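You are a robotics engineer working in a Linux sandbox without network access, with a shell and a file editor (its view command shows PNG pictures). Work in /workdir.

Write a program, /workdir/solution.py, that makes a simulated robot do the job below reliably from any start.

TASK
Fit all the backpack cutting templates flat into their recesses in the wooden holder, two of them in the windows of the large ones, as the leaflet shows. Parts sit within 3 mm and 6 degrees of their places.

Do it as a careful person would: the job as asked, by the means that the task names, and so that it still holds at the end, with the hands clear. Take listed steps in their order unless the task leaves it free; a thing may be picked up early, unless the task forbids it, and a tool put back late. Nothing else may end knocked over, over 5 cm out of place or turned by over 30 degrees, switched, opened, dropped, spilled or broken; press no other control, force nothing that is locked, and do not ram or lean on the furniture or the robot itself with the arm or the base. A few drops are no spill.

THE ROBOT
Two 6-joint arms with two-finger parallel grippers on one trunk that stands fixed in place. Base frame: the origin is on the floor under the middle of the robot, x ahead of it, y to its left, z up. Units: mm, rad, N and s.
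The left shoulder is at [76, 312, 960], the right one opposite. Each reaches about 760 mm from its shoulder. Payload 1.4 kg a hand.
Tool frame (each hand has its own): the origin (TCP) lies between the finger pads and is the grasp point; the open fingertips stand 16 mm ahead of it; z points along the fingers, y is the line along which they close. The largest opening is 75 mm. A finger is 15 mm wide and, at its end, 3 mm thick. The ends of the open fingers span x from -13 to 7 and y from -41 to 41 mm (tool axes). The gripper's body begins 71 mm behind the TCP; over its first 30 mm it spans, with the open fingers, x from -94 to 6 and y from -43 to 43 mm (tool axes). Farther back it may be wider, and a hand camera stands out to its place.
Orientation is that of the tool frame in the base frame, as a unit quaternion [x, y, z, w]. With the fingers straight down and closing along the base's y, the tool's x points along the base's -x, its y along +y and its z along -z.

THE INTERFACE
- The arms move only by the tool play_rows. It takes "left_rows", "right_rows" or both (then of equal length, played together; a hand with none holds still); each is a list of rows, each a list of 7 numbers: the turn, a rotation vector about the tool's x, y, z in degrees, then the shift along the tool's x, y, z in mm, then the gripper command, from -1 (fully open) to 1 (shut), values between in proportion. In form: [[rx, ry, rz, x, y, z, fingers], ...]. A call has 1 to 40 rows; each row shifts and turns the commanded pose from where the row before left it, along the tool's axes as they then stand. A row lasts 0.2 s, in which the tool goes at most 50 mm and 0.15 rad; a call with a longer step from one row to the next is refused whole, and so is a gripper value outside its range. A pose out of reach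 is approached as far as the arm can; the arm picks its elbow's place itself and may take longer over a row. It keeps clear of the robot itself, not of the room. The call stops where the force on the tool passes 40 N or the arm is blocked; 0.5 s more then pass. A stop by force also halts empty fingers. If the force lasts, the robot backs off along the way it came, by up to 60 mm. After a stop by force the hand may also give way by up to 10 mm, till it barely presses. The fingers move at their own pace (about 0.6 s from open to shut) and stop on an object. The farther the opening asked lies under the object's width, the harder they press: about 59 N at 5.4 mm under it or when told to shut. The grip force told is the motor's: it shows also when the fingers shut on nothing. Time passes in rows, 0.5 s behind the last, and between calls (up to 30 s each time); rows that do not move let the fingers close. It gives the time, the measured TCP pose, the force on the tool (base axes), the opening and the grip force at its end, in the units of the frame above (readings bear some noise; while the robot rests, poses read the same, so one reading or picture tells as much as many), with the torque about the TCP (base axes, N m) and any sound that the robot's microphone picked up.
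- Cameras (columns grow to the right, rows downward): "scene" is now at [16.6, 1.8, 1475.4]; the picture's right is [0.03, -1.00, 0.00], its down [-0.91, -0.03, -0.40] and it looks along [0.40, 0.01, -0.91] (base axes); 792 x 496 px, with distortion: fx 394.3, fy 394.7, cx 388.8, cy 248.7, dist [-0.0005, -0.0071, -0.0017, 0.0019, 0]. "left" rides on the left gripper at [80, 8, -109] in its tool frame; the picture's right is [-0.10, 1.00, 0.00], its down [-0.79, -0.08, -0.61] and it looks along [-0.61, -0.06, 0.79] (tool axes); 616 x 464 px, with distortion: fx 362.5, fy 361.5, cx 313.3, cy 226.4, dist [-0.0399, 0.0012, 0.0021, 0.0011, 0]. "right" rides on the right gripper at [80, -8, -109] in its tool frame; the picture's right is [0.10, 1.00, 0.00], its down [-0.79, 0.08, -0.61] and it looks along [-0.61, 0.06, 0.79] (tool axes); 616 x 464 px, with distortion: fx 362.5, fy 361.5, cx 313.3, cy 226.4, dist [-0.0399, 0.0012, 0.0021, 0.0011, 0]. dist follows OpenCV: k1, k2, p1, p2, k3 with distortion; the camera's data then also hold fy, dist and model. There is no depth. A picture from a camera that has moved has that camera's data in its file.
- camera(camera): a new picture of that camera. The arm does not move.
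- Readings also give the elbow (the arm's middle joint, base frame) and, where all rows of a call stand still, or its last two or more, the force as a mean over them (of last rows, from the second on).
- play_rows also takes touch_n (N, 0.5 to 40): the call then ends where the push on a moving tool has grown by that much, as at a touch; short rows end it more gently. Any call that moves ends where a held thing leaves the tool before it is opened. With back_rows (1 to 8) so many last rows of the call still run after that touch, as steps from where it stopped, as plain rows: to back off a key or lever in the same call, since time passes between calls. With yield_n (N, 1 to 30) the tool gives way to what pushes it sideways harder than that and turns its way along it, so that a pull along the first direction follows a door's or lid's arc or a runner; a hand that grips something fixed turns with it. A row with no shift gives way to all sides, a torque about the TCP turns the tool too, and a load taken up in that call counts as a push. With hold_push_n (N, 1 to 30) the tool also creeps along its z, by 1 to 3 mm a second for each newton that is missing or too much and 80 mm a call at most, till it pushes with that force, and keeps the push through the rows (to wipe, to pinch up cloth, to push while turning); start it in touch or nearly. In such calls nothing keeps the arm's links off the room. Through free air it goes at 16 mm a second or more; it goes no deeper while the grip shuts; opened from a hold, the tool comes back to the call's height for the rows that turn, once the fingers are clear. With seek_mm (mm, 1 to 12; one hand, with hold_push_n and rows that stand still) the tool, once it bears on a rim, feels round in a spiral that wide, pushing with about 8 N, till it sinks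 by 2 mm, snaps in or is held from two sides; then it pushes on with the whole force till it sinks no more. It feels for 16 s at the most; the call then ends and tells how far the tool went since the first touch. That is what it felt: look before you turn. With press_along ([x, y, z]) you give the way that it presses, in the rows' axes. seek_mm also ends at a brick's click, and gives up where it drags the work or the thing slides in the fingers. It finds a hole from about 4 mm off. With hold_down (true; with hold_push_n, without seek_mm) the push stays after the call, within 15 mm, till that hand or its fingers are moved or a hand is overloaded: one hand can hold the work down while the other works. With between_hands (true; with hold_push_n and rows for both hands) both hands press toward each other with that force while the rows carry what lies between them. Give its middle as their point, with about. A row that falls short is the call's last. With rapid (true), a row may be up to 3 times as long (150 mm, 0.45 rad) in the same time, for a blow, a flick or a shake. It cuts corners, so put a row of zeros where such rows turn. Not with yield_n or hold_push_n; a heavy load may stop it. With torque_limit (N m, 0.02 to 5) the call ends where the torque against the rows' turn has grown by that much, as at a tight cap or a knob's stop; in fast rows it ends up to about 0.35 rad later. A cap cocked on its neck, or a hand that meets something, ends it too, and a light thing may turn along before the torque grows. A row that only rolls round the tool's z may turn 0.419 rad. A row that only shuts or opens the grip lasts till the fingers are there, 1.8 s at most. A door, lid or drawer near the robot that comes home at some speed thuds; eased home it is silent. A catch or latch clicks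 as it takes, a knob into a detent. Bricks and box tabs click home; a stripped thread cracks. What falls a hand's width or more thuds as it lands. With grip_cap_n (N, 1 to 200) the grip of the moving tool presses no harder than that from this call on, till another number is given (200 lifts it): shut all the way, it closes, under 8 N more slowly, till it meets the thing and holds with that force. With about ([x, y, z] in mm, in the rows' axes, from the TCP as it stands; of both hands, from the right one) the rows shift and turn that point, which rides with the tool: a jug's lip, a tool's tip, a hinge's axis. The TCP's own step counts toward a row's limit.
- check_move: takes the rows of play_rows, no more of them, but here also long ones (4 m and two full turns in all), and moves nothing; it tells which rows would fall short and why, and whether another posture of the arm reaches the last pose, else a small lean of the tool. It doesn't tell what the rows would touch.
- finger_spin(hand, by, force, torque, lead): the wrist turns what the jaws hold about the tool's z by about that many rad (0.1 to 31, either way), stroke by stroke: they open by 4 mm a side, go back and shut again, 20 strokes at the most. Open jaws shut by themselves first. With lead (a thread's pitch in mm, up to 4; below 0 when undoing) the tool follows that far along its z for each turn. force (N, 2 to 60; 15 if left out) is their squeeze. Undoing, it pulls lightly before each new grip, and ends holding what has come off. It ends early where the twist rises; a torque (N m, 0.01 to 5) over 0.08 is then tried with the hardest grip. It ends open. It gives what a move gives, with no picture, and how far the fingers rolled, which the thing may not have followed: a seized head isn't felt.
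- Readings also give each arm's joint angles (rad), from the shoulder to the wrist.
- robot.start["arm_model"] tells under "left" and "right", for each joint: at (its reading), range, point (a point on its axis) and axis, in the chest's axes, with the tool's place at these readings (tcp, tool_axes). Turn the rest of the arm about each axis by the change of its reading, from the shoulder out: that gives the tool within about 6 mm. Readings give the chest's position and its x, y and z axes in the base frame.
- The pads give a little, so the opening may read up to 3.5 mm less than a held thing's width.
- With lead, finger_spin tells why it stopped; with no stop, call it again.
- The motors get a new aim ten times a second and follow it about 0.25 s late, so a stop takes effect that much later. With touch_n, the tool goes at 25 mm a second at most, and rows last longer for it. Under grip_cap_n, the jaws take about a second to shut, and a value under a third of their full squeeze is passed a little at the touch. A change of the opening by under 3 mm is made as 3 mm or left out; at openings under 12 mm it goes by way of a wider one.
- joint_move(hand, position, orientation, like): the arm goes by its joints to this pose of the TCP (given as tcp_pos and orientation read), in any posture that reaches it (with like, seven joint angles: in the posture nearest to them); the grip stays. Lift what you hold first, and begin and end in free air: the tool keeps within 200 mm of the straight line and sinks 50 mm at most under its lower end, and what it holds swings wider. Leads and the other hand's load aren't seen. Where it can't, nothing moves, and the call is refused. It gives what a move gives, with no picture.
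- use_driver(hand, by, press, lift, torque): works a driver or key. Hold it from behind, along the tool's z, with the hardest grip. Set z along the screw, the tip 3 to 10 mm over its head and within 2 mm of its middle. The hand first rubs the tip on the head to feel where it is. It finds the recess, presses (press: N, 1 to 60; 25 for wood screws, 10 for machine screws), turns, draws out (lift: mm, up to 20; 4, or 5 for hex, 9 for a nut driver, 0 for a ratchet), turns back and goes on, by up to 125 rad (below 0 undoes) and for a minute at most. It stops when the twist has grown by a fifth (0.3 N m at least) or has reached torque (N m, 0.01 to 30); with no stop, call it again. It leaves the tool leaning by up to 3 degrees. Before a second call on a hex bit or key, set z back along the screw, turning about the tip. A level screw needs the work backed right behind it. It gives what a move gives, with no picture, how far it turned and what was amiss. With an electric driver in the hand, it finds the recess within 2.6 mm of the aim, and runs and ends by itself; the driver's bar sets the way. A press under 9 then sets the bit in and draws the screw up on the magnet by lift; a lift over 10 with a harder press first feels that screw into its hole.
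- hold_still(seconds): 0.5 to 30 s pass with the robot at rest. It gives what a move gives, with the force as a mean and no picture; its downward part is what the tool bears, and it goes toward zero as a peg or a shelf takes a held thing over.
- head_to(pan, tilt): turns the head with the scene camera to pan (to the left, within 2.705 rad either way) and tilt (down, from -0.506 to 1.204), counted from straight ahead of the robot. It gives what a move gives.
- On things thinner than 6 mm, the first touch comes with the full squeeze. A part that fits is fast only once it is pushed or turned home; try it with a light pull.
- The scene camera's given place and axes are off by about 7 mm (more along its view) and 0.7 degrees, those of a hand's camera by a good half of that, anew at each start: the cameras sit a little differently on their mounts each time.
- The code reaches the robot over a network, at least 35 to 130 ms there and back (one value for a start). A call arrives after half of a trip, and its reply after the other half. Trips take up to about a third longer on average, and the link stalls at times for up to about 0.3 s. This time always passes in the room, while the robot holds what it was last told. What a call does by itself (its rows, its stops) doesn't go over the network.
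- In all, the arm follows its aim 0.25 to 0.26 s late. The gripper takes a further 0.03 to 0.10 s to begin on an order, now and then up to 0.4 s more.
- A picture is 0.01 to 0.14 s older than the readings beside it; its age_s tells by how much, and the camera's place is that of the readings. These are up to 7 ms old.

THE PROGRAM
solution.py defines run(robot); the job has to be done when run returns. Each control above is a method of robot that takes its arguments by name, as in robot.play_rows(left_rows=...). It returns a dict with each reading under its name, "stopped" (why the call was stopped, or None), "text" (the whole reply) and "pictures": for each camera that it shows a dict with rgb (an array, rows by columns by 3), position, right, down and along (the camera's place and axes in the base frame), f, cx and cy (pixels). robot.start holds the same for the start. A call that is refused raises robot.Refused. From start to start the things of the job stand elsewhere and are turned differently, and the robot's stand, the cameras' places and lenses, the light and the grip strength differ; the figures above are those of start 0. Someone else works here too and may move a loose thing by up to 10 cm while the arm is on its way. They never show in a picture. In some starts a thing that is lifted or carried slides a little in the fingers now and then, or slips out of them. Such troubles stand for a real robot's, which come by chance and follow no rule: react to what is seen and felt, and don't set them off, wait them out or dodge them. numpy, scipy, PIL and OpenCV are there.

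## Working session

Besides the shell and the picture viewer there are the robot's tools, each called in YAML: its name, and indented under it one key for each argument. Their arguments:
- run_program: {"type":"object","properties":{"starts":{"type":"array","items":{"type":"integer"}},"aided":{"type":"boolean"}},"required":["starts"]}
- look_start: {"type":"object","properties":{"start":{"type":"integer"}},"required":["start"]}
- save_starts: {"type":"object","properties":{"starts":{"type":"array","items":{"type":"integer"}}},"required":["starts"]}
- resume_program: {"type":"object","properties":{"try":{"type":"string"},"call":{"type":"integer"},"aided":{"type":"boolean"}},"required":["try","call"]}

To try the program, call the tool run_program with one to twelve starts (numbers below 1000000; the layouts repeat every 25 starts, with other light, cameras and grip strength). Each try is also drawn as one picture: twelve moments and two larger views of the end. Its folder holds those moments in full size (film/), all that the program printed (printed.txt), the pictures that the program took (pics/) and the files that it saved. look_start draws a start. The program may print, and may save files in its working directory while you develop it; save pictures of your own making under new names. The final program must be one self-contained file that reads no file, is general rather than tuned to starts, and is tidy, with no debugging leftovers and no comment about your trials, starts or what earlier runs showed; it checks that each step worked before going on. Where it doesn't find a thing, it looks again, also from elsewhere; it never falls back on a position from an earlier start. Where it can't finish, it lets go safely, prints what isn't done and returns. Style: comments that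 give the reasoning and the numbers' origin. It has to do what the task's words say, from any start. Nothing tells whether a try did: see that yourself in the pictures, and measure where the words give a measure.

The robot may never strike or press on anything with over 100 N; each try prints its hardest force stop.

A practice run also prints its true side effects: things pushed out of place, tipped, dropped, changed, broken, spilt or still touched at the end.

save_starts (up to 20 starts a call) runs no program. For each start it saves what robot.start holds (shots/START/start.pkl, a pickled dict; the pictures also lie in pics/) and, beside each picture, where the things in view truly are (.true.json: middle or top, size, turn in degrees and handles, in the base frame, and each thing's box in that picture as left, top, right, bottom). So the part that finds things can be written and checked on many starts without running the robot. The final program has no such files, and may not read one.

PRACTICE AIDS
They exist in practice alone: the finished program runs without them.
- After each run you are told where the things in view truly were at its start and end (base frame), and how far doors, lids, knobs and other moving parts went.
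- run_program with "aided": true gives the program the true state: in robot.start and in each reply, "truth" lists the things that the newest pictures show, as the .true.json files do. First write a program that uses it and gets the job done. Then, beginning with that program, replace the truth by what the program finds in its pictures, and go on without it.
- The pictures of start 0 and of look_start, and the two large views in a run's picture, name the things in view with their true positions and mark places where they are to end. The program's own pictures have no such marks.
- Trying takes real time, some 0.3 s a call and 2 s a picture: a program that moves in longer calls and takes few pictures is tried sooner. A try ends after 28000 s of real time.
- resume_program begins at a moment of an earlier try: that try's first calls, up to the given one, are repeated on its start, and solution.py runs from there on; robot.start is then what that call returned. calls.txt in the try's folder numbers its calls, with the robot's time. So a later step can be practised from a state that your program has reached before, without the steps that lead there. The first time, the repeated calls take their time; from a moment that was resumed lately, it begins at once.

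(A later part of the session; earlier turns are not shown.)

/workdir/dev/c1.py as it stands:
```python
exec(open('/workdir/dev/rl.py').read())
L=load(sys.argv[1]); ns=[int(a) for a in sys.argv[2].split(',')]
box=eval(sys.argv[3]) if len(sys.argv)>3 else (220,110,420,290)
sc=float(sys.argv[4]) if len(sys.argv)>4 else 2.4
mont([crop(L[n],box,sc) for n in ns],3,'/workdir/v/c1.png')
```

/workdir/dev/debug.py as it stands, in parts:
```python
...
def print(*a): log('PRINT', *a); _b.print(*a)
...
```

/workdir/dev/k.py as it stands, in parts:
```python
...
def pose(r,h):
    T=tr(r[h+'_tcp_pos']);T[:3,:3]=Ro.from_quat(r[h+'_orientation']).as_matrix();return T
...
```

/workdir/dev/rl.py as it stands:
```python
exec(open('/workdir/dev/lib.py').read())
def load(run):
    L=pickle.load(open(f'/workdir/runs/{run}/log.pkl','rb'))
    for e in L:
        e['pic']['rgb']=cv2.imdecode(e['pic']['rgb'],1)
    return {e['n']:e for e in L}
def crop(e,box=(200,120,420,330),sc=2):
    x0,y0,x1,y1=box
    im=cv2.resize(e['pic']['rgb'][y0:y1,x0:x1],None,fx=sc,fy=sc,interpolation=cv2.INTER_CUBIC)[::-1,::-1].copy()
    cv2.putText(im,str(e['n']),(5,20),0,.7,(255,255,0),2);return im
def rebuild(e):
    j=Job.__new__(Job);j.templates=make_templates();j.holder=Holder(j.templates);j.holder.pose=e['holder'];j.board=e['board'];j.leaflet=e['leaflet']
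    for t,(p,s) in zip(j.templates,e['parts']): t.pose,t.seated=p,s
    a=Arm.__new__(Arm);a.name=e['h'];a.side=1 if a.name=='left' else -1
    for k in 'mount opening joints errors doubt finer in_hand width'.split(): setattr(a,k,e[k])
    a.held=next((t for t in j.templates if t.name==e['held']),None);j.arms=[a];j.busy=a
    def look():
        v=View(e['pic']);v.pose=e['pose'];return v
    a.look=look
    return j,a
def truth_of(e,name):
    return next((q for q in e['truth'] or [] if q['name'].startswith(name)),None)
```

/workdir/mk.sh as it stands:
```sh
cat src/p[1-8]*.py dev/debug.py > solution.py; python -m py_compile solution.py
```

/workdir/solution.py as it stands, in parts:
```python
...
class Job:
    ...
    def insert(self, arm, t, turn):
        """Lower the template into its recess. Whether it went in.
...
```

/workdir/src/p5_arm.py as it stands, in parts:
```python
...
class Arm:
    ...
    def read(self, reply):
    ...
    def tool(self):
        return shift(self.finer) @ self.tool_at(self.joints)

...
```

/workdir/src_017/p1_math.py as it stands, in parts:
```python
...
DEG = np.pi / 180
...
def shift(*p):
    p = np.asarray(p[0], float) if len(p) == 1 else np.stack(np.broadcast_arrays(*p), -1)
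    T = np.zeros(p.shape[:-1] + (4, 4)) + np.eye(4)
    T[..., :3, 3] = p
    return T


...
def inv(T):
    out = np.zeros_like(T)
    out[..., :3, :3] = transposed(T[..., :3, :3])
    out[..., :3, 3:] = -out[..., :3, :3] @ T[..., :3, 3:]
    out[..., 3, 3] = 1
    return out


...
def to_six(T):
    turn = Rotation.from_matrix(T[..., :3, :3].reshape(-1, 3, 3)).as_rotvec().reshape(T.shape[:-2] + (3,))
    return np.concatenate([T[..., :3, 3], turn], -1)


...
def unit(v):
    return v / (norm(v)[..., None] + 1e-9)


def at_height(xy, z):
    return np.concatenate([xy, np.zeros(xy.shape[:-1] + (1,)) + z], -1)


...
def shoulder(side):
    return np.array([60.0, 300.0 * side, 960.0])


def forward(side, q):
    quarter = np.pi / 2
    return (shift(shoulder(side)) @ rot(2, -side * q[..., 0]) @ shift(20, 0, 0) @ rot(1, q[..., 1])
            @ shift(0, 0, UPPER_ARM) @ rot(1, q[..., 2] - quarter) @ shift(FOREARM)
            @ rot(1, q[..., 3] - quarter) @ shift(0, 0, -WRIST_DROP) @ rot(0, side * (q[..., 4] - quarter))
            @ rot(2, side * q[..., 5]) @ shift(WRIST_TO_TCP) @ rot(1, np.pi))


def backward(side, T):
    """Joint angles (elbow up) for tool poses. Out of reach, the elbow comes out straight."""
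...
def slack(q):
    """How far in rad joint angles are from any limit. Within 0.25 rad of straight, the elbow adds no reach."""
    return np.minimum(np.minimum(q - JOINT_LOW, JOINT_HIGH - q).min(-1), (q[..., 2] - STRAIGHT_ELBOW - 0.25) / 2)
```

View /workdir/v/c1.png

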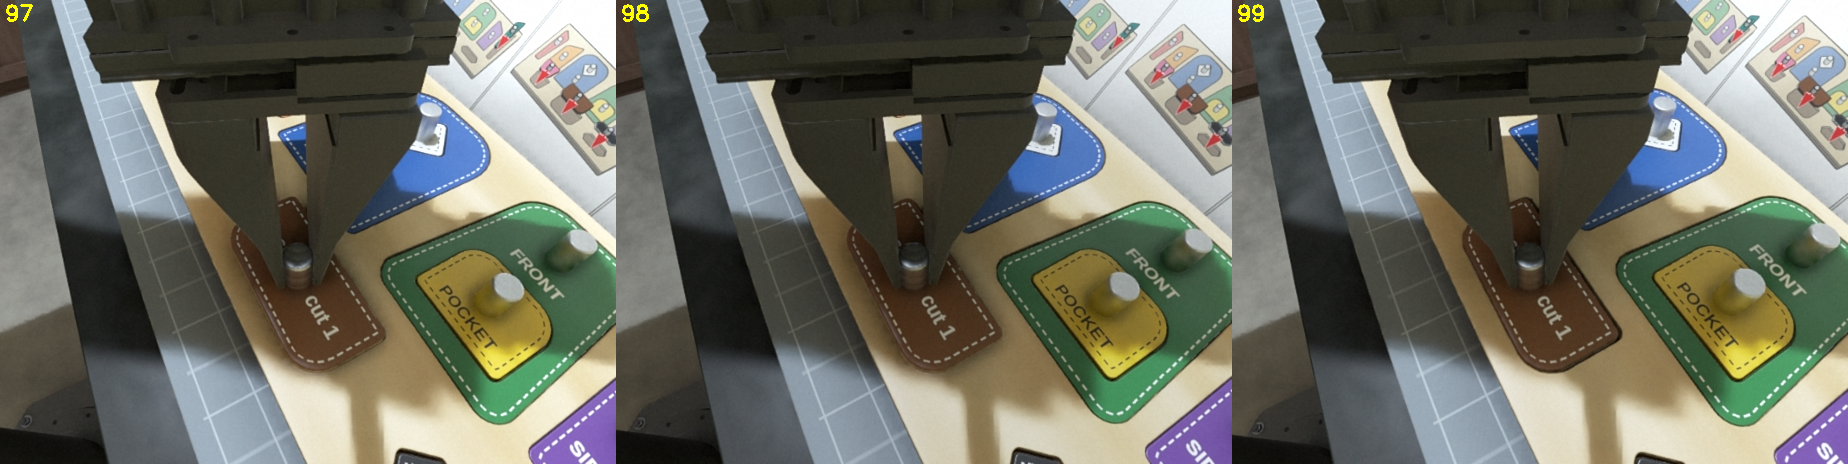

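```bash
cd /workdir && grep -n "p3[0-7]\]" runs/018_start66/out.txt | cut -c1-260 | head -70; for s in 56 57 61; do echo == $s; grep -B12 -A6 "fingers missed" runs/018_start$s/out.txt | grep -E "pick|again|grip|MOVED|PRINT" | cut -c1-200; done; grep -h REACH runs/018_start50/out.txt | cut -c1-700
```

```text
60:[66 227s p30]   again 0.8 [-5.69  4.08  2.03  0.28 -0.31  0.43] 0 False
61:[71 235s p30]   grip [ 1.17  1.34  1.31  0.01  0.11 -0.02] 11.3
62:[73 237s p31]   held [0.65, 0.65] [-0.12 -0.15 -1.08 -0.16 -0.13 -0.15] 11.3
63:[75 243s p31]   poise [ 0.12  0.   -1.75 -0.53 -0.13  0.2 ] [0.32 0.8  0.   0.   0.17 0.45] 5.77
64:[76 245s p31]   poise [-0.01  0.   -1.75 -0.57 -0.13 -0.27] [0.31 0.8  0.   0.   0.04 0.18] 5.2
65:[77 247s p31]   poise [-0.1   0.   -0.97 -0.16 -0.13 -0.19] [0.21 0.8  0.   0.   0.   0.  ] 3.57
66:[78 247s p32]   held [0.69, 0.69] [-0.19 -0.13  0.1  -0.05  0.17  0.08] 11.0
67:[78 247s p32]   holder 0.76 [-7.78  7.48  2.05  0.32  0.15  0.06]
68:[78 247s p32]   over [ 7.99 -9.27 32.85 -0.26 -0.07 -0.07]
69:[79 249s p32]   poise [ 0.05  0.   -0.15  0.28 -0.06  0.09] [0.26 0.8  0.   0.28 0.   0.09] 2.0
70:[80 251s p32]   poise [ 0.01  0.   -0.23 -0.1  -0.05  0.16] [0.27 0.8  0.   0.18 0.   0.25] 0.73
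71:[81 253s p32]   poise [ 0.03  0.   -0.91 -0.23  0.06  0.3 ] [0.3  0.8  0.   0.   0.06 0.55] 3.36
72:[82 255s p32]   read [ 0.52 -1.68  3.96  0.23  0.13 -0.04]
73:[83 255s p33]   held [0.71, 0.71] [-0.03 -0.07  0.27 -0.3   0.2   0.2 ] 11.3
74:[83 255s p33]   holder 0.77 [-1.34  2.08 -0.66  0.26  0.14  0.1 ]
75:[83 255s p33]   down [ 1.3  -4.08  5.08 -0.5   0.28  0.15] 5.9
76:[84 257s p33]   poise [ 0.08  0.   -0.31 -0.13  0.24 -0.22] [0.38 0.8  0.   0.   0.31 0.33] 0.58
77:[85 260s p33]   read [ 1.13  0.11  2.22 -0.16  0.17  0.53]
78:[86 260s p34]   held [0.69, 0.68] [-0.27 -0.02  0.11 -0.15  1.1   0.87] 11.3
79:[86 260s p34]   holder 0.73 [-2.56  4.19 -0.39  0.1   0.2   0.05]
80:[86 260s p34]   down [-0.97 -0.67  3.83  0.13  1.25  0.32] 4.6
81:[87 262s p34]   poise [-0.11  0.   -0.96 -0.08 -0.03 -0.02] [0.26 0.8  0.   0.   0.28 0.31] 4.0
82:[88 264s p34]   poise [-0.13  0.   -0.85 -0.23 -0.03  0.19] [0.13 0.8  0.   0.   0.24 0.49] 3.17
83:[89 266s p34]   poise [-0.09  0.   -0.26  0.06 -0.03 -0.06] [0.04 0.8  0.   0.06 0.21 0.43] 1.57
84:[90 268s p34]   read [ 1.24  1.39  1.09 -0.56  0.22  0.33]
85:[91 268s p35]   held [0.67, 0.67] [-0.52 -0.27  0.58 -0.64  1.86  0.6 ] 11.5
86:[91 268s p35]   wide holder 0.2706863867481249 0.7274588812352025
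87:[91 268s p35]   holder 0.73 [-3.8   8.35  0.13  0.23  0.13 -0.  ]
88:[91 268s p35]   down [-1.16 -1.24  4.78 -0.27  2.29  0.11] 6.6
89:[92 272s p35]   poise [ 0.37  0.   -8.11 -6.97  0.95 -0.02] [0.4  0.8  0.   0.   1.16 0.41] 5.86
90:[93 273s p35]   poise [ 0.27  0.   -8.06 -6.87  0.84 -0.35] [0.67 0.8  0.   0.   1.5  0.06] 5.83
91:[94 275s p35]   poise [ 0.09  0.   -8.24 -6.14  0.55 -0.47] [0.77 0.8  0.   0.   1.5  0.  ] 9.82
92:[95 277s p35]   read [ 3.24  5.61  2.85 -2.33  0.24  0.15]
93:[96 277s p36]   held [0.71, 0.71] [ 0.03 -0.1   0.57 -0.59  0.83  3.07] 11.5
94:[96 277s p36]   holder 0.72 [-0.83 -1.03 -1.36 -0.87 -0.47  0.08]
95:[96 277s p36]   down [-3.25  9.13  5.78  2.77  2.11  2.72] 7.7
96:[97 280s p36]   poise [ -0.05   0.   -10.14  -9.1   -0.2    1.02] [0.72 0.8  0.   0.   1.3  1.02] 7.34
97:[98 282s p36]   STOP/SOUND play_rows stopped in row 6 (right hand): the force on the tool passed its limit at 40 N (the readings are from after the stop); the commanded pose is now the measured one  ['stops so far: 1, the hardest at 40 N\nstopped in row 6 (
98:[98 282s p36] PRINT front panel: the right arm was stopped: stopped in row 6 (right hand): the force on the tool passed its limit at 40 N (the readings are from after the stop); the commanded pose is now the measured one
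99:[99 283s p36] set down [244. -11.   0.   0.   0. 180.] 0
100:[102 293s p37]   held [0.63, 0.63] [ 0.83  0.5   0.76  0.1  -0.63  3.94] 11.5
101:[107 301s p37] pick front panel right 1.4 pitch -7 12.0 0
== 56
[295 758s p84] pick left strap left 2.2 pitch 23 12.0 0
[298 768s p85]   again 0.68 [ 4.7   1.52  0.49  0.1  -0.2   0.24] 0.68 [ 4.77  1.58  0.48  0.13 -0.72  0.26]
[303 777s p85]   MOVED play_rows left strap template [570. 240. 780.] -107.0 0 -> [572. 242. 780.] -126.0 0
[304 778s p85]   grip [-3.2   0.18 -0.85 -0.19 -0.25  0.21] 17.7
[307 782s p85] PRINT left strap: the fingers missed it
[307 782s p85] pick left strap left 2.2 pitch 23 12.0 0
[309 784s p86]   again 0.05 [-11.     0.68   0.74  -0.03  -0.    -3.29] 0.37 [ -4.29  -0.61 -11.99  -0.24  -0.48 -19.44]
[309 784s p86] PRINT left strap: it lies otherwise than thought
[384 917s p103] pick handle right 1.9 pitch -15 12.0 0
[386 926s p104]   again 0.55 [-2.64 -3.44  6.62  0.03 -0.16 -0.23] 0.59 [-3.05 -3.47  7.81 -0.33 -0.08 -0.17]
[391 938s p104]   MOVED play_rows handle template [406. 105. 780.] -10.0 0 -> [400. 107. 780.] -18.0 0
[392 939s p104]   grip [-0.39  0.13  3.11  0.05 -0.03 -0.09] 20.9
[395 943s p104] PRINT handle: the fingers missed it
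[395 943s p104] pick handle right 2.1 pitch 23 12.0 0
[397 949s p105]   again 0.74 [ 5.02 -2.28  0.51  0.01  0.01 -7.9 ] 0 False
[402 957s p105]   grip [ 0.29 -1.76  2.37  0.06  0.15 -0.02] 11.3
== 57
[305 760s p88] pick handle right 1.9 pitch -15 12.0 0
[307 768s p89]   again 0.43 [ 3.57  4.8   6.46 -0.09  0.09  0.  ] 0.42 [ 4.28  4.64  8.54 -1.8   0.05 -0.24]
[309 776s p89]   MOVED play_rows handle template [356. 155. 780.] -10.0 0 -> [356. 152. 780.] -10.0 0
[313 782s p89]   grip [-0.59 -1.96 -2.22  0.32 -0.46  0.19] 21.3
[316 786s p89] PRINT handle: the fingers missed it
[316 786s p89] pick handle right 2.1 pitch 23 12.0 0
[318 791s p90]   again 0.7 [ 2.12  0.37  0.54 -0.   -0.29 -0.48] 0.71 [ 2.13  0.6   0.36  0.32 -0.42 -0.56]
[320 795s p90]   MOVED play_rows left gusset template [456.  25. 792.] -90.0 1 -> [458.  24. 792.] -90.0 0
[320 795s p90]   MOVED play_rows handle template [356. 152. 780.] -10.0 0 -> [359. 157. 780.] -11.0 0
[321 797s p90]   grip [ 1.02  1.33  0.32 -0.1   0.11  0.43] 11.2
== 61
[349 850s p93]   MOVED play_rows right strap template [ 505. -244.  796.] -90.0 0 -> [ 506. -245.  792.] -90.0 0
[354 864s p95] pick handle right 2.2 pitch 23 12.0 0
[356 869s p96]   again 0.51 [-5.45  1.07  5.36  0.08  0.27  0.05] 0.51 [-5.23  1.04  5.59  0.25  0.24  0.03]
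[361 882s p96]   MOVED play_rows handle template [393. 143. 780.] -109.0 0 -> [395. 145. 780.] -135.0 3
[362 883s p96]   grip [ 1.37 -0.07 -0.5   0.04  0.19 -0.31] 21.1
[364 885s p96]   MOVED play_rows handle template [395. 145. 780.] -135.0 3 -> [395. 145. 780.] -135.0 0
[365 888s p96] PRINT handle: the fingers missed it
[365 888s p96] pick handle right 2.1 pitch -15 12.0 0
[367 893s p97]   again -0.05 [-1.53 10.51  0.69 -0.    0.01 -0.87] 0.88 [ -1.21   1.8    2.26  -0.13  -0.13 -26.67]
[367 893s p97] pick handle right 2.3 pitch 23 12.0 0
[369 899s p98]   again 0.58 [-0.96 -1.01 -1.72  0.02 -0.    0.2 ] 0.6 [-1.89 -1.33 -2.63  0.5   0.36  0.17]
[373 911s p98]   MOVED play_rows handle template [395. 145. 780.] -135.0 0 -> [397. 145. 780.] -135.0 0
[373 911s p98]   grip [ 0.33  1.27  0.47  0.    0.15 -0.4 ] 11.6
[373 917s p99]   REACH  , tilt: [0.002, 1.0]
[376 931s p99]   REACH  , tilt: [0.002, 1.0]
```

```bash
cd /workdir && grep MOVED runs/018_start*/out.txt | sed 's/runs.018_start//; s/.out.txt//; s/ template//; s/play_rows //' | cut -c1-150 | awk '{print}' | head -150
```

```text
50:[75 308s p32]   MOVED front panel [ 514. -272.  780.] -96.0 0 -> [ 516. -272.  780.] -96.0 0
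50:[188 539s p59]   MOVED left gusset [ 519. -358.  780.] 90.0 0 -> [ 521. -359.  780.] 90.0 0
50:[220 607s p66]   MOVED right gusset [495. 307. 780.] 70.0 0 -> [496. 309. 780.] 70.0 1
50:[316 798s p86]   MOVED right strap [ 515. -418.  780.] 90.0 0 -> [ 513. -418.  780.] 91.0 0
50:[340 856s p92]   MOVED handle [398. 211. 780.] 96.0 0 -> [405. 207. 780.] 96.0 0
50:[386 956s p100]   MOVED side pocket [ 342. -225.  770.] 90.0 44 -> [ 341. -223.  770.] 90.0 43
51:[95 300s p38]   MOVED back panel [464. 292. 780.] 90.0 0 -> [465. 290. 780.] 92.0 0
51:[180 469s p59]   MOVED left gusset [ 469. -258.  780.] 90.0 0 -> [ 472. -259.  780.] 90.0 0
51:[250 609s p76]   MOVED left strap [353. 490. 762.] 67.0 0 -> [351. 491. 762.] 67.0 0
51:[311 718s p89]   MOVED left gusset [456. 175. 792.] -90.0 0 -> [458. 175. 792.] -89.0 0
51:[341 772s p96]   MOVED side pocket [283. -67. 769.] -172.0 27 -> [280. -67. 762.] -177.0 0
51:[392 866s p109]   MOVED bag floor [350. 395. 780.] 90.0 0 -> [353. 394. 780.] 90.0 0
52:[136 380s p47]   MOVED lash patch [417.  -3. 780.] 45.0 1 -> [420.  -1. 780.] 45.0 1
52:[195 499s p61]   MOVED left gusset [ 569. -258.  780.] 90.0 0 -> [ 573. -257.  780.] 90.0 0
52:[236 589s p70]   MOVED right gusset [588. 380. 780.] 98.0 0 -> [590. 382. 780.] 98.0 0
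52:[244 606s p72]   MOVED right gusset [ 431. -220.  783.] 75.0 1 -> [ 431. -221.  780.] 76.0 0
52:[279 687s p79]   MOVED left strap [632. 487. 757.] 171.0 90 -> [636. 487. 757.] -156.0 94
52:[288 701s p81]   MOVED left strap [466. 351. 795.] 96.0 34 -> [461. 342. 780.] 88.0 0
52:[377 884s p101]   MOVED side pocket [ 450. -165.  780.] 0 0 -> [ 447. -168.  780.] -1.0 0
54:[85 345s p36]   MOVED front panel [ 564. -322.  780.] -96.0 0 -> [ 566. -323.  780.] -96.0 0
54:[155 503s p53]   MOVED lash patch [ 480. -370.  786.] -98.0 40 -> [ 476. -371.  780.] -107.0 0
54:[259 710s p77]   MOVED right gusset [ 420. -281.  782.] 16.0 2 -> [ 420. -280.  780.] 16.0 0
54:[331 856s p93]   MOVED right strap [ 557. -502.  776.] 29.0 22 -> [ 556. -511.  773.] 36.0 19
54:[334 861s p93]   MOVED right strap [ 556. -511.  773.] 36.0 19 -> [ 550. -507.  777.] 37.0 21
54:[342 874s p95]   MOVED right strap [ 458. -302.  783.] 90.0 1 -> [ 457. -300.  780.] 89.0 0
54:[350 886s p96]   MOVED right strap [ 457. -300.  780.] 89.0 0 -> [ 455. -300.  780.] 90.0 0
54:[380 943s p103]   MOVED handle [456. 155. 780.] -10.0 0 -> [458. 155. 782.] -10.0 1
54:[393 966s p106]   MOVED left gusset [556.  25. 792.] -90.0 0 -> [558.  24. 792.] -90.0 0
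54:[428 1025s p114]   MOVED side pocket [473.  15. 792.] -90.0 1 -> [475.  14. 792.] -90.0 0
56:[158 487s p53]   MOVED lash patch [ 374. -481.  780.] -50.0 112 -> [ 375. -481.  778.] -50.0 113
56:[166 504s p54]   MOVED front pocket [ 400. -440.  780.] 180.0 0 -> [ 397. -438.  780.] -179.0 0
56:[174 519s p56]   MOVED lash patch [ 374. -502.  784.] -34.0 27 -> [ 373. -502.  780.] -29.0 0
56:[180 534s p57]   MOVED lash patch [ 373. -502.  780.] -29.0 0 -> [ 372. -500.  780.] -31.0 0
56:[254 682s p75]   MOVED right gusset [517. 178. 780.] -85.0 0 -> [521. 176. 780.] -86.0 0
56:[303 777s p85]   MOVED left strap [570. 240. 780.] -107.0 0 -> [572. 242. 780.] -126.0 0
56:[317 804s p89]   MOVED left strap [572. 242. 780.] -126.0 0 -> [600. 233. 774.] -92.0 16
56:[320 808s p89]   MOVED left strap [600. 233. 774.] -92.0 16 -> [618. 236. 771.] -88.0 16
56:[327 817s p90]   MOVED left strap [628. 236. 771.] -89.0 15 -> [630. 235. 762.] -83.0 0
56:[362 881s p98]   MOVED right strap [ 537. -549.  777.] 165.0 22 -> [ 537. -555.  775.] 161.0 19
56:[365 886s p98]   MOVED right strap [ 537. -555.  775.] 161.0 19 -> [ 541. -552.  777.] 161.0 21
56:[391 938s p104]   MOVED handle [406. 105. 780.] -10.0 0 -> [400. 107. 780.] -18.0 0
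57:[225 605s p69]   MOVED right gusset [365. -57. 798.] 105.0 1 -> [367. -56. 798.] 107.0 0
57:[276 708s p81]   MOVED right strap [ 478. -501.  777.] -147.0 21 -> [ 478. -505.  775.] -142.0 20
57:[309 776s p89]   MOVED handle [356. 155. 780.] -10.0 0 -> [356. 152. 780.] -10.0 0
57:[320 795s p90]   MOVED left gusset [456.  25. 792.] -90.0 1 -> [458.  24. 792.] -90.0 0
57:[320 795s p90]   MOVED handle [356. 152. 780.] -10.0 0 -> [359. 157. 780.] -11.0 0
60:[153 450s p50]   MOVED lash patch [ 405. -417.  785.] 157.0 41 -> [ 400. -420.  780.] 165.0 0
60:[181 508s p57]   MOVED front pocket [ 350. -390.  780.] 180.0 0 -> [ 350. -392.  780.] 180.0 0
60:[271 686s p78]   MOVED left strap [400. 348. 762.] 49.0 0 -> [400. 350. 762.] 50.0 0
60:[305 753s p86]   MOVED right strap [ 465. -468.  780.] 90.0 0 -> [ 467. -469.  780.] 90.0 0
60:[306 756s p86]   MOVED right gusset [ 456. -205.  792.] -90.0 0 -> [ 458. -205.  792.] -90.0 0
60:[327 798s p92]   MOVED handle [356. 136. 780.] 134.0 0 -> [358. 137. 780.] 136.0 0
60:[355 854s p99]   MOVED left gusset [456.  25. 792.] -90.0 0 -> [458.  24. 792.] -90.0 0
60:[367 870s p102]   MOVED handle [ 374. -200.  794.] -89.0 4 -> [ 374. -199.  792.] -90.0 0
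61:[131 418s p44]   MOVED lash patch [ 363. -527.  760.] -112.0 113 -> [ 362. -529.  760.] -113.0 114
61:[147 452s p47]   MOVED lash patch [ 376. -467.  778.] 174.0 114 -> [ 374. -466.  778.] 172.0 113
61:[155 467s p49]   MOVED lash patch [ 370. -314.  783.] 167.0 19 -> [ 369. -313.  780.] 165.0 0
61:[163 487s p50]   MOVED lash patch [ 369. -313.  780.] 165.0 0 -> [ 367. -313.  780.] 165.0 0
61:[255 675s p72]   MOVED right gusset [420.   7. 798.] -90.0 1 -> [422.   7. 798.] -90.0 0
61:[318 788s p86]   MOVED left strap [507.  63. 792.] -90.0 3 -> [507.  64. 792.] -90.0 0
61:[349 850s p93]   MOVED right strap [ 505. -244.  796.] -90.0 0 -> [ 506. -245.  792.] -90.0 0
61:[361 882s p96]   MOVED handle [393. 143. 780.] -109.0 0 -> [395. 145. 780.] -135.0 3
61:[364 885s p96]   MOVED handle [395. 145. 780.] -135.0 3 -> [395. 145. 780.] -135.0 0
61:[373 911s p98]   MOVED handle [395. 145. 780.] -135.0 0 -> [397. 145. 780.] -135.0 0
61:[392 944s p102]   MOVED handle [ 424. -200.  792.] 90.0 0 -> [ 425. -200.  793.] 90.0 4
61:[393 947s p102]   MOVED handle [ 425. -200.  793.] 90.0 4 -> [ 424. -200.  792.] 90.0 0
61:[403 969s p105]   MOVED left gusset [506.  24. 792.] -90.0 1 -> [508.  24. 792.] -90.0 0
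61:[404 971s p105]   MOVED side pocket [ 421. -333.  780.] -166.0 0 -> [ 419. -332.  780.] -166.0 0
63:[73 306s p33]   MOVED front pocket [ 450. -340.  780.] 180.0 0 -> [ 459. -369.  780.] -176.0 0
63:[131 419s p45]   MOVED back panel [530. 120. 798.] 150.0 0 -> [529. 121. 800.] 149.0 5
63:[183 535s p56]   MOVED lash patch [427. 224. 786.] -20.0 34 -> [424. 219. 780.] -14.0 0
63:[192 564s p57]   MOVED lash patch [424. 219. 780.] -14.0 0 -> [423. 217. 780.] -14.0 0
63:[323 848s p88]   MOVED left strap [587. 409. 762.] 138.0 0 -> [586. 407. 762.] 138.0 0
63:[340 876s p91]   MOVED left strap [454. 216. 781.] 75.0 1 -> [453. 218. 780.] 74.0 0
63:[400 992s p104]   MOVED left gusset [556.  75. 792.] -90.0 0 -> [558.  74. 792.] -90.0 0
63:[426 1042s p110]   MOVED handle [455. 168. 780.] -179.0 0 -> [454. 166. 780.] 179.0 0
63:[443 1086s p113]   MOVED handle [417.   6. 780.] -91.0 1 -> [416.   4. 780.] -91.0 0
63:[509 1217s p128]   MOVED bag floor [457. 304. 780.] 163.0 0 -> [456. 302. 780.] 163.0 0
64:[146 462s p48]   MOVED lash patch [ 452. -412.  780.] -60.0 0 -> [ 450. -411.  780.] -60.0 0
64:[194 557s p60]   MOVED left gusset [ 569. -358.  780.] 90.0 0 -> [ 570. -360.  780.] 90.0 0
64:[235 641s p69]   MOVED right gusset [619. 278. 780.] 88.0 0 -> [621. 280. 780.] 87.0 1
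64:[266 707s p76]   MOVED right gusset [ 557. -155.  795.] -92.0 3 -> [ 557. -155.  792.] -90.0 0
64:[279 739s p79]   MOVED left strap [488. 368. 777.] 154.0 23 -> [487. 377. 774.] 144.0 20
64:[287 751s p81]   MOVED left strap [461. 268. 783.] 120.0 1 -> [461. 268. 780.] 120.0 0
64:[320 812s p89]   MOVED left strap [557. 114. 794.] -91.0 1 -> [557. 114. 792.] -90.0 0
65:[111 324s p37]   MOVED lash patch [ 409. -489.  780.] 177.0 0 -> [ 407. -489.  780.] 177.0 0
65:[126 349s p41]   MOVED lash patch [528. -42. 794.] 179.0 0 -> [528. -42. 792.] 179.0 0
65:[187 462s p56]   MOVED right gusset [335.  27. 762.] 174.0 0 -> [335.  25. 762.] 174.0 0
65:[267 609s p75]   MOVED handle [388. 157. 780.] -140.0 0 -> [386. 159. 780.] -140.0 0
65:[291 650s p80]   MOVED left gusset [506.  25. 792.] -91.0 1 -> [508.  24. 792.] -90.0 0
65:[335 722s p90]   MOVED side pocket [425.  14. 796.] -90.0 1 -> [425.  14. 792.] -90.0 0
65:[373 806s p99]   MOVED back panel [508. -42. 793.] -90.0 1 -> [509. -40. 792.] -91.0 0
65:[373 806s p99]   MOVED front panel [ 508. -138.  792.] -90.0 0 -> [ 508. -136.  792.] -90.0 0
65:[373 806s p99]   MOVED left gusset [508.  24. 792.] -90.0 0 -> [509.  26. 792.] -90.0 0
65:[373 806s p99]   MOVED right gusset [ 506. -205.  792.] -90.0 0 -> [ 506. -203.  792.] -91.0 0
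65:[373 806s p99]   MOVED left strap [506.  64. 792.] -90.0 1 -> [509.  66. 792.] -90.0 0
65:[373 806s p99]   MOVED right strap [ 506. -244.  792.] -91.0 1 -> [ 505. -242.  792.] -90.0 0
65:[373 806s p99]   MOVED side pocket [425.  14. 792.] -90.0 0 -> [426.  17. 792.] -91.0 0
65:[373 806s p99]   MOVED handle [ 424. -201.  793.] -89.0 1 -> [ 424. -198.  792.] -90.0 0
65:[373 806s p99]   MOVED front pocket [ 488. -139.  792.] -89.0 1 -> [ 490. -136.  792.] -90.0 0
65:[373 806s p99]   MOVED lash patch [528. -42. 792.] 179.0 0 -> [530. -40. 792.] 179.0 0
65:[376 819s p100]   MOVED holder [482. -90. 777.] -90.0 0 -> [483. -88. 777.] -90.0 0
66:[140 372s p45]   MOVED back panel [514. 242. 780.] 90.0 0 -> [516. 241. 780.] 90.0 0
66:[220 531s p65]   MOVED left gusset [ 519. -308.  780.] 90.0 0 -> [ 518. -310.  780.] 90.0 0
66:[237 568s p68]   MOVED left gusset [415.  24. 798.] 60.0 1 -> [417.  23. 798.] 60.0 0
66:[251 595s p71]   MOVED left gusset [508. 125. 794.] -90.0 1 -> [508. 125. 792.] -90.0 0
66:[286 668s p80]   MOVED left strap [550. 422. 776.] 167.0 19 -> [550. 427. 775.] 165.0 18
66:[310 720s p86]   MOVED right strap [ 515. -368.  780.] 90.0 0 -> [ 512. -369.  780.] 90.0 0
66:[327 749s p90]   MOVED right strap [ 507. -144.  793.] -91.0 3 -> [ 507. -144.  792.] -91.0 0
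66:[376 854s p101]   MOVED side pocket [ 400. -215.  780.] 0 0 -> [ 401. -217.  780.] 0 0
66:[390 878s p104]   MOVED side pocket [426. 116. 800.] -90.0 1 -> [425. 115. 792.] -91.0 0
66:[417 938s p110]   MOVED bag floor [424.   9. 794.] -90.0 1 -> [424.   9. 792.] -90.0 0
```

```bash
cd /workdir && python - <<'E'
exec(open('/workdir/dev/rl.py').read())
L=load('018_start66')
for p in range(30,41):
    e=L[p];j,a=rebuild(e)
    print(p,a.name,(a.joints/DEG).round(1),'tool',a.tool[:3,3].round(1),'finer',a.finer.round(1),'err',(a.errors[:6]/DEG).round(1),a.errors[6:9].round(1),'slack',round(float(slack(a.joints)),2), 'holder',j.holder.pose[:3,3].round(1), truth_of(e,'front panel') and truth_of(e,'front panel')['centre'])
E
head -60 runs/018_start66/out.txt | grep -E "holder|calibr|overview"; python dev/c1.py 018_start66 32,33,34,35,36,37 "(0,0,616,464)" 0.9
```

```text
30 right [ 3.9 44.1 75.7 49.7 91.5 86.5] tool [ 531.5 -226.8  829. ] finer [0.1 0.6 0.8] err [-0.  -0.2  0.7  9.8 -1.7 -1.5] [34.1 -2.  -7.4] slack 0.42 holder [475.9  13.6 785.2] [514.0, -222.0, 780.0]
31 right [ 4.7 45.3 75.7 49.  92.1 87.1] tool [ 531.2 -223.4  819. ] finer [ 0.1 -0.6  0.1] err [-0.  -0.2  0.7  9.8 -1.7 -1.5] [34.1 -2.  -7.4] slack 0.42 holder [475.9  13.6 785.2] [509.0, -222.0, 807.0]
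32 right [ 26.7  58.   47.4  63.9  92.2 103. ] tool [526.8 -36.9 841.3] finer [-0.2  0.2 -0.3] err [-0.  -0.2  0.7  9.8 -1.7 -1.5] [34.1 -2.  -7.4] slack 0.17 holder [475.9  13.6 785.2] [499.0, -46.0, 825.0]
33 right [ 27.2  62.9  45.   61.3  92.1 103.4] tool [534.3 -28.8 810.5] finer [ 0.1 -1.  -0.4] err [-0.  -0.2  0.7  9.8 -1.7 -1.5] [34.1 -2.  -7.4] slack 0.15 holder [483.3  21.4 785.2] [504.0, -39.0, 797.0]
34 right [ 27.3  64.3  42.7  61.7  92.4 104.2] tool [539.5 -25.6 809.3] finer [-0.2  0.1  0.2] err [-0.  -0.2  0.7  9.8 -1.7 -1.5] [34.1 -2.  -7.4] slack 0.13 holder [483.3  21.4 785.2] [508.0, -38.0, 795.0]
35 right [ 27.6  65.9  39.   63.9  93.4 105.4] tool [543.1 -24.3 810.4] finer [ 0.1 -0.4 -0.4] err [-0.  -0.2  0.7  9.8 -1.7 -1.5] [34.1 -2.  -7.4] slack 0.1 holder [483.3  21.4 785.2] [507.0, -37.0, 797.0]
36 right [ 28.3  66.9  37.4  63.   95.9 106.5] tool [551.5 -20.5 808.7] finer [0.4 0.4 0.8] err [-0.  -0.2  0.7  9.8 -1.7 -1.5] [34.1 -2.  -7.4] slack 0.08 holder [491.7  25.3 785.2] [517.0, -36.0, 797.0]
37 right [ 16.5  27.9 103.2  39.2  87.5 -82.2] tool [ 445.6 -230.4  823.4] finer [-0.5 -0.4 -0.2] err [-0.  -0.2  0.7  9.8 -1.7 -1.5] [34.1 -2.  -7.4] slack 0.62 holder [491.7  25.3 785.2] [480.0, -231.0, 813.0]
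38 right [ 22.3  29.9 100.6  41.1  98.9 -73.5] tool [ 446.8 -225.3  831.4] finer [ 0.  -0.3  0.2] err [-0.  -0.2  0.7  9.8 -1.7 -1.5] [34.1 -2.  -7.4] slack 0.63 holder [491.7  25.3 785.2] [483.0, -233.0, 780.0]
39 right [ 21.9  30.9 101.6  39.6  99.5 -74.8] tool [ 446.7 -229.4  821.9] finer [-0.3  0.3 -0.4] err [-0.  -0.2  0.7  9.8 -1.7 -1.5] [34.1 -2.  -7.4] slack 0.64 holder [491.7  25.3 785.2] [481.0, -234.0, 810.0]
40 right [ 25.2  61.3  43.1  62.9  86.1 109.1] tool [545.2 -25.5 838.1] finer [-0.  -0.4 -0.5] err [-0.  -0.2  0.7  9.8 -1.7 -1.5] [34.1 -2.  -7.4] slack 0.13 holder [491.7  25.3 785.2] [513.0, -36.0, 822.0]
[4 3s p1] overview 0.8807964321440337 [475.83  13.62 785.22  -0.78   0.38 -89.89]
[6 15s p2]   wide holder 0.16036827597687398 0.744396552568914
[6 15s p2]   holder 0.74 [12.33 15.42  5.59  0.52 -1.93  2.4 ]
[8 20s p3]   holder 0.7 [-2.72  0.5  -1.31  0.31  0.04  0.07]
[10 26s p4]   holder 0.73 [ 2.65  0.08  0.67  0.2  -0.02 -0.08]
[12 30s p5]   holder 0.62 [ 2.78  1.35 -1.41 -0.16 -0.36 -0.28]
[14 33s p6]   holder 0.76 [-0.56 -1.73 -0.34 -0.18 -0.05 -0.18]
[14 33s p6] calibrated left [-0.1  -0.25  1.15  1.19  0.73 -2.78] [ 0.84 -1.75 -1.32]
[17 44s p7]   wide holder 0.09164456866441743 0.8905964895584676
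[17 44s p7]   holder 0.89 [-31.54  36.88  27.19   9.83   3.82  -1.64]
[19 50s p8]   holder 0.86 [-0.58  0.63  0.22  0.28 -0.02  0.03]
[21 56s p9]   holder 0.85 [ 2.54  2.81 -0.33  0.23  0.02 -0.23]
[23 60s p10]   holder 0.73 [-0.89 -1.82  4.22  0.43 -0.2  -0.2 ]
[25 64s p11]   holder 0.91 [ 1.15  0.76 -0.25 -0.31  0.12 -0.1 ]
[25 64s p11] calibrated right [-0.01 -0.23  0.7   9.78 -1.67 -1.5 ] [34.09 -1.96 -7.44]
[28 70s p12] overview 0.8807456433826644 [475.87  13.65 785.19  -0.77   0.36 -89.89]
```

View /workdir/v/c1.png

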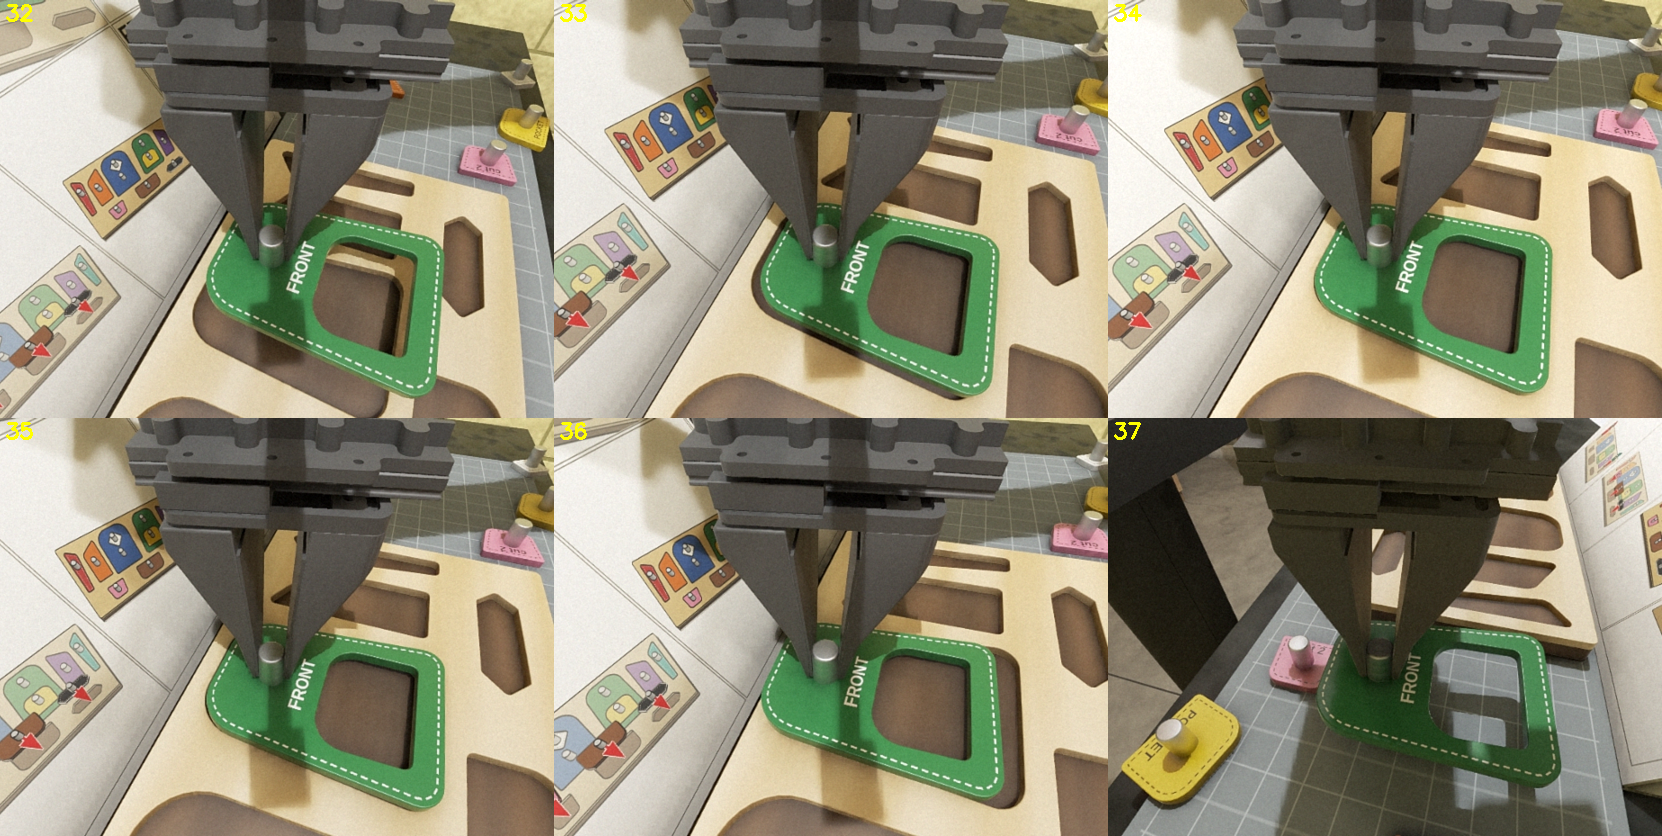

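```bash
cd /workdir && cat src/p1_math.py > solution.py && cat >> solution.py <<'E'
np.set_printoptions(precision=2, suppress=True, linewidth=200, legacy="1.25")
def run(robot):
    r=robot.start; side=-1
    def q_of(r): return np.delete(r['right_joint angles'],2)
    q=q_of(r); print('start',q/DEG, r['right_tcp_pos'])
    r=robot.play_rows(right_rows=[[0,0,0,0,0,-20,1],[0,0,0,0,0,-20,1]])
    q=q_of(r);T=forward(side,q)
    r=robot.joint_move(hand='right',position=T[:3,3].tolist(),orientation=Rotation.from_matrix(T[:3,:3]).as_quat().tolist(),like=np.insert(q,2,0).tolist())
    cmd=T; out=at_height(unit((T[:3,3]-shoulder(side))[:2]),0)
    print(r['text'][:300])
    for k in range(9):
        new=shift(out*3)@cmd; s=to_six(inv(cmd)@new); cmd=new
        rows=[[*(s[3:]/DEG),*s[:3],1],[0,0,0,0,0,0,1]]
        c=robot.check_move(right_rows=rows)
        r=robot.play_rows(right_rows=rows)
        print(k,'cmd',backward(side,cmd)/DEG,'got',q_of(r)/DEG,'miss',np.array(r['right_tcp_pos'])-cmd[:3,3],'F',r['right_ft_force'],r['stopped'],'|',r['text'].split('time_s')[0][:200],'|',r['text'].split('head pan')[-1][20:300].replace('\n',' / '),'| CHECK',c['text'][:200].replace('\n',' / '))
    print(r['text']); print(c.keys())
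E
```

```text
(no output)
```

resume_program:
  try: "018_start66"
  call: 91

```text
start 66: the program ran to its end; ended at 282 s after 20 calls; force stops 1, the hardest at 40 N; side effects: tp front is still touched; tp front does not stay where it was left; picture: runs/019_start66/film.png
truly, at the start (base frame, mm): back panel template middle [514.0, 242.0, 780.0], turned 90.0 degrees; front panel template middle [514.0, -222.0, 780.0], turned -96.0 degrees; left gusset template middle [519.0, -308.0, 780.0], turned 90.0 degrees; right gusset template middle [517.0, 328.0, 780.0], turned -85.0 degrees; left strap template middle [550.0, 422.0, 776.0], turned 167.0 degrees; right strap template middle [515.0, -368.0, 780.0], turned 90.0 degrees; bag floor template middle [400.0, 345.0, 780.0], turned 90.0 degrees; side pocket template middle [400.0, -215.0, 780.0], turned 0.0 degrees; handle template middle [374.0, 253.0, 780.0], turned 117.0 degrees; front pocket template middle [364.0, -281.0, 780.0], turned -104.0 degrees; lash patch template middle [361.0, -372.0, 780.0], turned -13.0 degrees
truly, at the end (base frame, mm): back panel template middle [514.0, 242.0, 780.0], turned 90.0 degrees; front panel template middle [535.0, -59.0, 860.0], turned -105.0 degrees; left gusset template middle [519.0, -308.0, 780.0], turned 90.0 degrees; right gusset template middle [517.0, 328.0, 780.0], turned -85.0 degrees; left strap template middle [550.0, 422.0, 776.0], turned 167.0 degrees; right strap template middle [515.0, -368.0, 780.0], turned 90.0 degrees; bag floor template middle [400.0, 345.0, 780.0], turned 90.0 degrees; side pocket template middle [400.0, -215.0, 780.0], turned 0.0 degrees; handle template middle [374.0, 253.0, 780.0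], turned 117.0 degrees; front pocket template middle [364.0, -281.0, 780.0], turned -104.0 degrees; leaflet middle [695.0, -32.0, 883.0], turned -84.0 degrees; template holder middle [481.0, 10.0, 777.0], turned -90.0 degrees; grey project board middle [468.0, 10.0, 759.0], turned -90.0 degrees; slanted cloth offcut middle [839.0, -323.0, 751.0], its own corners [[832.0, -256.0, 753.0], [806.0, -361.0, 753.0], [906.0, -364.0, 752.0], [872.0, -282.0, 750.0]], 100% lying open; narrow cloth offcut middle [765.0, 271.0, 751.0], its own corners [[695.0, 325.0, 751.0], [749.0, 222.0, 752.0], [832.0, 251.0, 750.0], [834.0, 305.0, 762.0]], 100% lying open; wide cloth panel middle [943.0, -224.0, 751.0], its own corners [[839.0, -145.0, 750.0], [909.0, -364.0, 753.0], [1052.0, -301.0, 750.0], [999.0, -99.0, 750.0]], 100% lying open
e |  | 98] / stops so far: 1 | CHECK every row is in reach
6 cmd [ 27.8   77.86  13.76  78.55  93.53 105.72] got [15.13 80.21 33.29 68.12 50.48 99.29] miss [-26.34 -27.97 -45.75] F [-104.6, -21.0, 25.3] stopped in row 2 (right hand): the arm was blocked; the commanded pose is now the measured one |  | 98] / stops so far: 2 / stopped in row 2 (right hand): the arm was blocked; the commanded pose is now the measured one | CHECK every row is in reach
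7 cmd [ 27.82  77.93  13.76  78.49  93.53 105.74] got [ 9.51 92.19 23.61 77.69 30.42 96.31] miss [-32.31 -55.91 -53.95] F [-39.9, -3.4, 12.7] stopped in row 1 (right hand): the force on the tool passed its limit at 40 N (the readings are from after the stop); the commanded pose is now the measured one |  | 98] / stops so far: 3, the hardest at 40 N / stopped in row 1 (right hand): the force on the tool passed its limit at 40 N (the readings are from after the stop); the commanded pose is now the measured one | CHECK every row is in reach
8 cmd [ 27.83  78.    13.76  78.42  93.53 105.75] got [  7.1  100.73  16.39  85.08  22.4   96.31] miss [-39.89 -73.86 -71.75] F [-5.1, -1.7, 6.7] stopped in row 1 (right hand): the arm was blocked (hand on something outside); the commanded pose is now the measured one |  | 98] / stops so far: 4, the hardest at 40 N / stopped in row 1 (right hand): the arm was blocked (hand on something outside); the commanded pose is now the measured one | CHECK every row is in reach
time_s: 282.2
left_tcp_pos: [232.3, 499.5, 984.6]
left_orientation: [0.0, 1.0, 0.002, 0.003]
left_ft_force: [0.7, -1.0, 0.1]
left_torque: [0.01, 0.05, 0.01]
left_width: 74.9
left_gripper_force: 0.0
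left_joint angles: [-0.747, 0.077, 0.0, 1.726, 1.33, 1.567, -0.747]
left_elbow: [88.8, 326.9, 1223.1]
right_tcp_pos: [527.8, -69.6, 761.3]
right_orientation: [0.648, 0.506, 0.213, -0.528]
right_ft_force: [-5.1, -1.7, 6.7]
right_torque: [-0.37, -0.23, 0.11]
right_width: 11.3
right_gripper_force: 23.9
right_joint angles: [0.124, 1.758, 0.0, 0.286, 1.485, 0.391, 1.681]
right_elbow: [336.9, -265.2, 911.1]
right joints allow a turn about the tool's z of: [0.349, 0.0]
chest position: [-0.0, -0.0, 960.1]
chest axes: [[1.0, 0.0, 0.0002], [0.0, 1.0, 0.0], [-0.0002, 0.0, 1.0]]
head pan, tilt: [-0.002, 0.998]
stops so far: 4, the hardest at 40 N
stopped in row 1 (right hand): the arm was blocked (hand on something outside); the commanded pose is now the measured one
dict_keys(['stopped', 'text', 'every row is in reach', 'pictures'])
```

```bash
cd /workdir && head -24 runs/019_start66/printed.txt | cut -c1-420; sh mk.sh
```

```text
start [ 27.5   65.89  39.02  63.88  93.39 105.42] [551.8, -6.8, 826.8]
time_s: 269.9
left_tcp_pos: [231.3, 499.1, 984.9]
left_orientation: [-0.001, 1.0, 0.001, 0.003]
left_ft_force: [0.1, -0.8, -0.3]
left_torque: [-0.03, 0.0, -0.04]
left_width: 74.9
left_gripper_force: 0.1
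left_joint angles: [-0.749, 0.075, 0.0, 1.728, 1.333, 1.569, -0.747]
left_elbow: [88.8, 326.9, 12
0 cmd [ 27.69  66.26  36.63  67.28  93.51 105.61] got [ 27.62  65.09  38.22  64.52  93.39 105.6 ] miss [6.8  3.08 5.75] F [-4.2, -1.5, -1.0] None |  | 98] | CHECK every row is in reach
1 cmd [ 27.71  68.07  33.08  69.02  93.51 105.63] got [ 27.62  65.89  37.3   62.28  93.39 105.6 ] miss [14.03  6.04  5.65] F [-8.1, -5.4, 0.3] None |  | 98] | CHECK every row is in reach
2 cmd [ 27.73  70.27  28.72  71.18  93.52 105.65] got [ 26.87  64.4   41.31  59.19  90.93 107.03] miss [12.05  5.2   3.05] F [2.3, 1.4, 0.9] stopped in row 2 (right hand): the arm was blocked; the commanded pose is now the measured one |  | 98] / stops so far: 1 / stopped in row 2 (right hand): the arm was blocked; the commanded pose is now the measured one | CHECK every row is in reach
3 cmd [ 27.75  73.43  22.4   74.34  93.52 105.67] got [ 26.87  65.89  37.7   60.91  91.5  107.03] miss [14.18  4.26  6.75] F [5.0, 1.7, 1.0] None |  | 98] / stops so far: 1 | CHECK every row is in reach
4 cmd [ 27.76  77.72  13.76  78.69  93.52 105.69] got [ 26.87  64.52  37.3   61.02  91.5  107.03] miss [15.11  4.21 22.25] F [-3.4, -1.8, -1.1] None |  | 98] / stops so far: 1 | CHECK every row is in reach
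5 cmd [ 27.78  77.79  13.76  78.62  93.53 105.7 ] got [ 26.87  64.92  39.02  60.62  91.39 107.09] miss [7.83 0.47 9.95] F [-13.5, -8.9, 0.8] None |  | 98] / stops so far: 1 | CHECK every row is in reach
6 cmd [ 27.8   77.86  13.76  78.55  93.53 105.72] got [15.13 80.21 33.29 68.12 50.48 99.29] miss [-26.34 -27.97 -45.75] F [-104.6, -21.0, 25.3] stopped in row 2 (right hand): the arm was blocked; the commanded pose is now the measured one |  | 98] / stops so far: 2 / stopped in row 2 (right hand): the arm was blocked; the commanded pose is now the measured one | CHECK every row is in reach
7 cmd [ 27.82  77.93  13.76  78.49  93.53 105.74] got [ 9.51 92.19 23.61 77.69 30.42 96.31] miss [-32.31 -55.91 -53.95] F [-39.9, -3.4, 12.7] stopped in row 1 (right hand): the force on the tool passed its limit at 40 N (the readings are from after the stop); the commanded pose is now the measured one |  | 98] / stops so far: 3, the hardest at 40 N / stopped in row 1 (right hand): the force on the tool passed its lim
8 cmd [ 27.83  78.    13.76  78.42  93.53 105.75] got [  7.1  100.73  16.39  85.08  22.4   96.31] miss [-39.89 -73.86 -71.75] F [-5.1, -1.7, 6.7] stopped in row 1 (right hand): the arm was blocked (hand on something outside); the commanded pose is now the measured one |  | 98] / stops so far: 4, the hardest at 40 N / stopped in row 1 (right hand): the arm was blocked (hand on something outside); the commanded pose is
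time_s: 282.2
left_tcp_pos: [232.3, 499.5, 984.6]
left_orientation: [0.0, 1.0, 0.002, 0.003]
left_ft_force: [0.7, -1.0, 0.1]
left_torque: [0.01, 0.05, 0.01]
```

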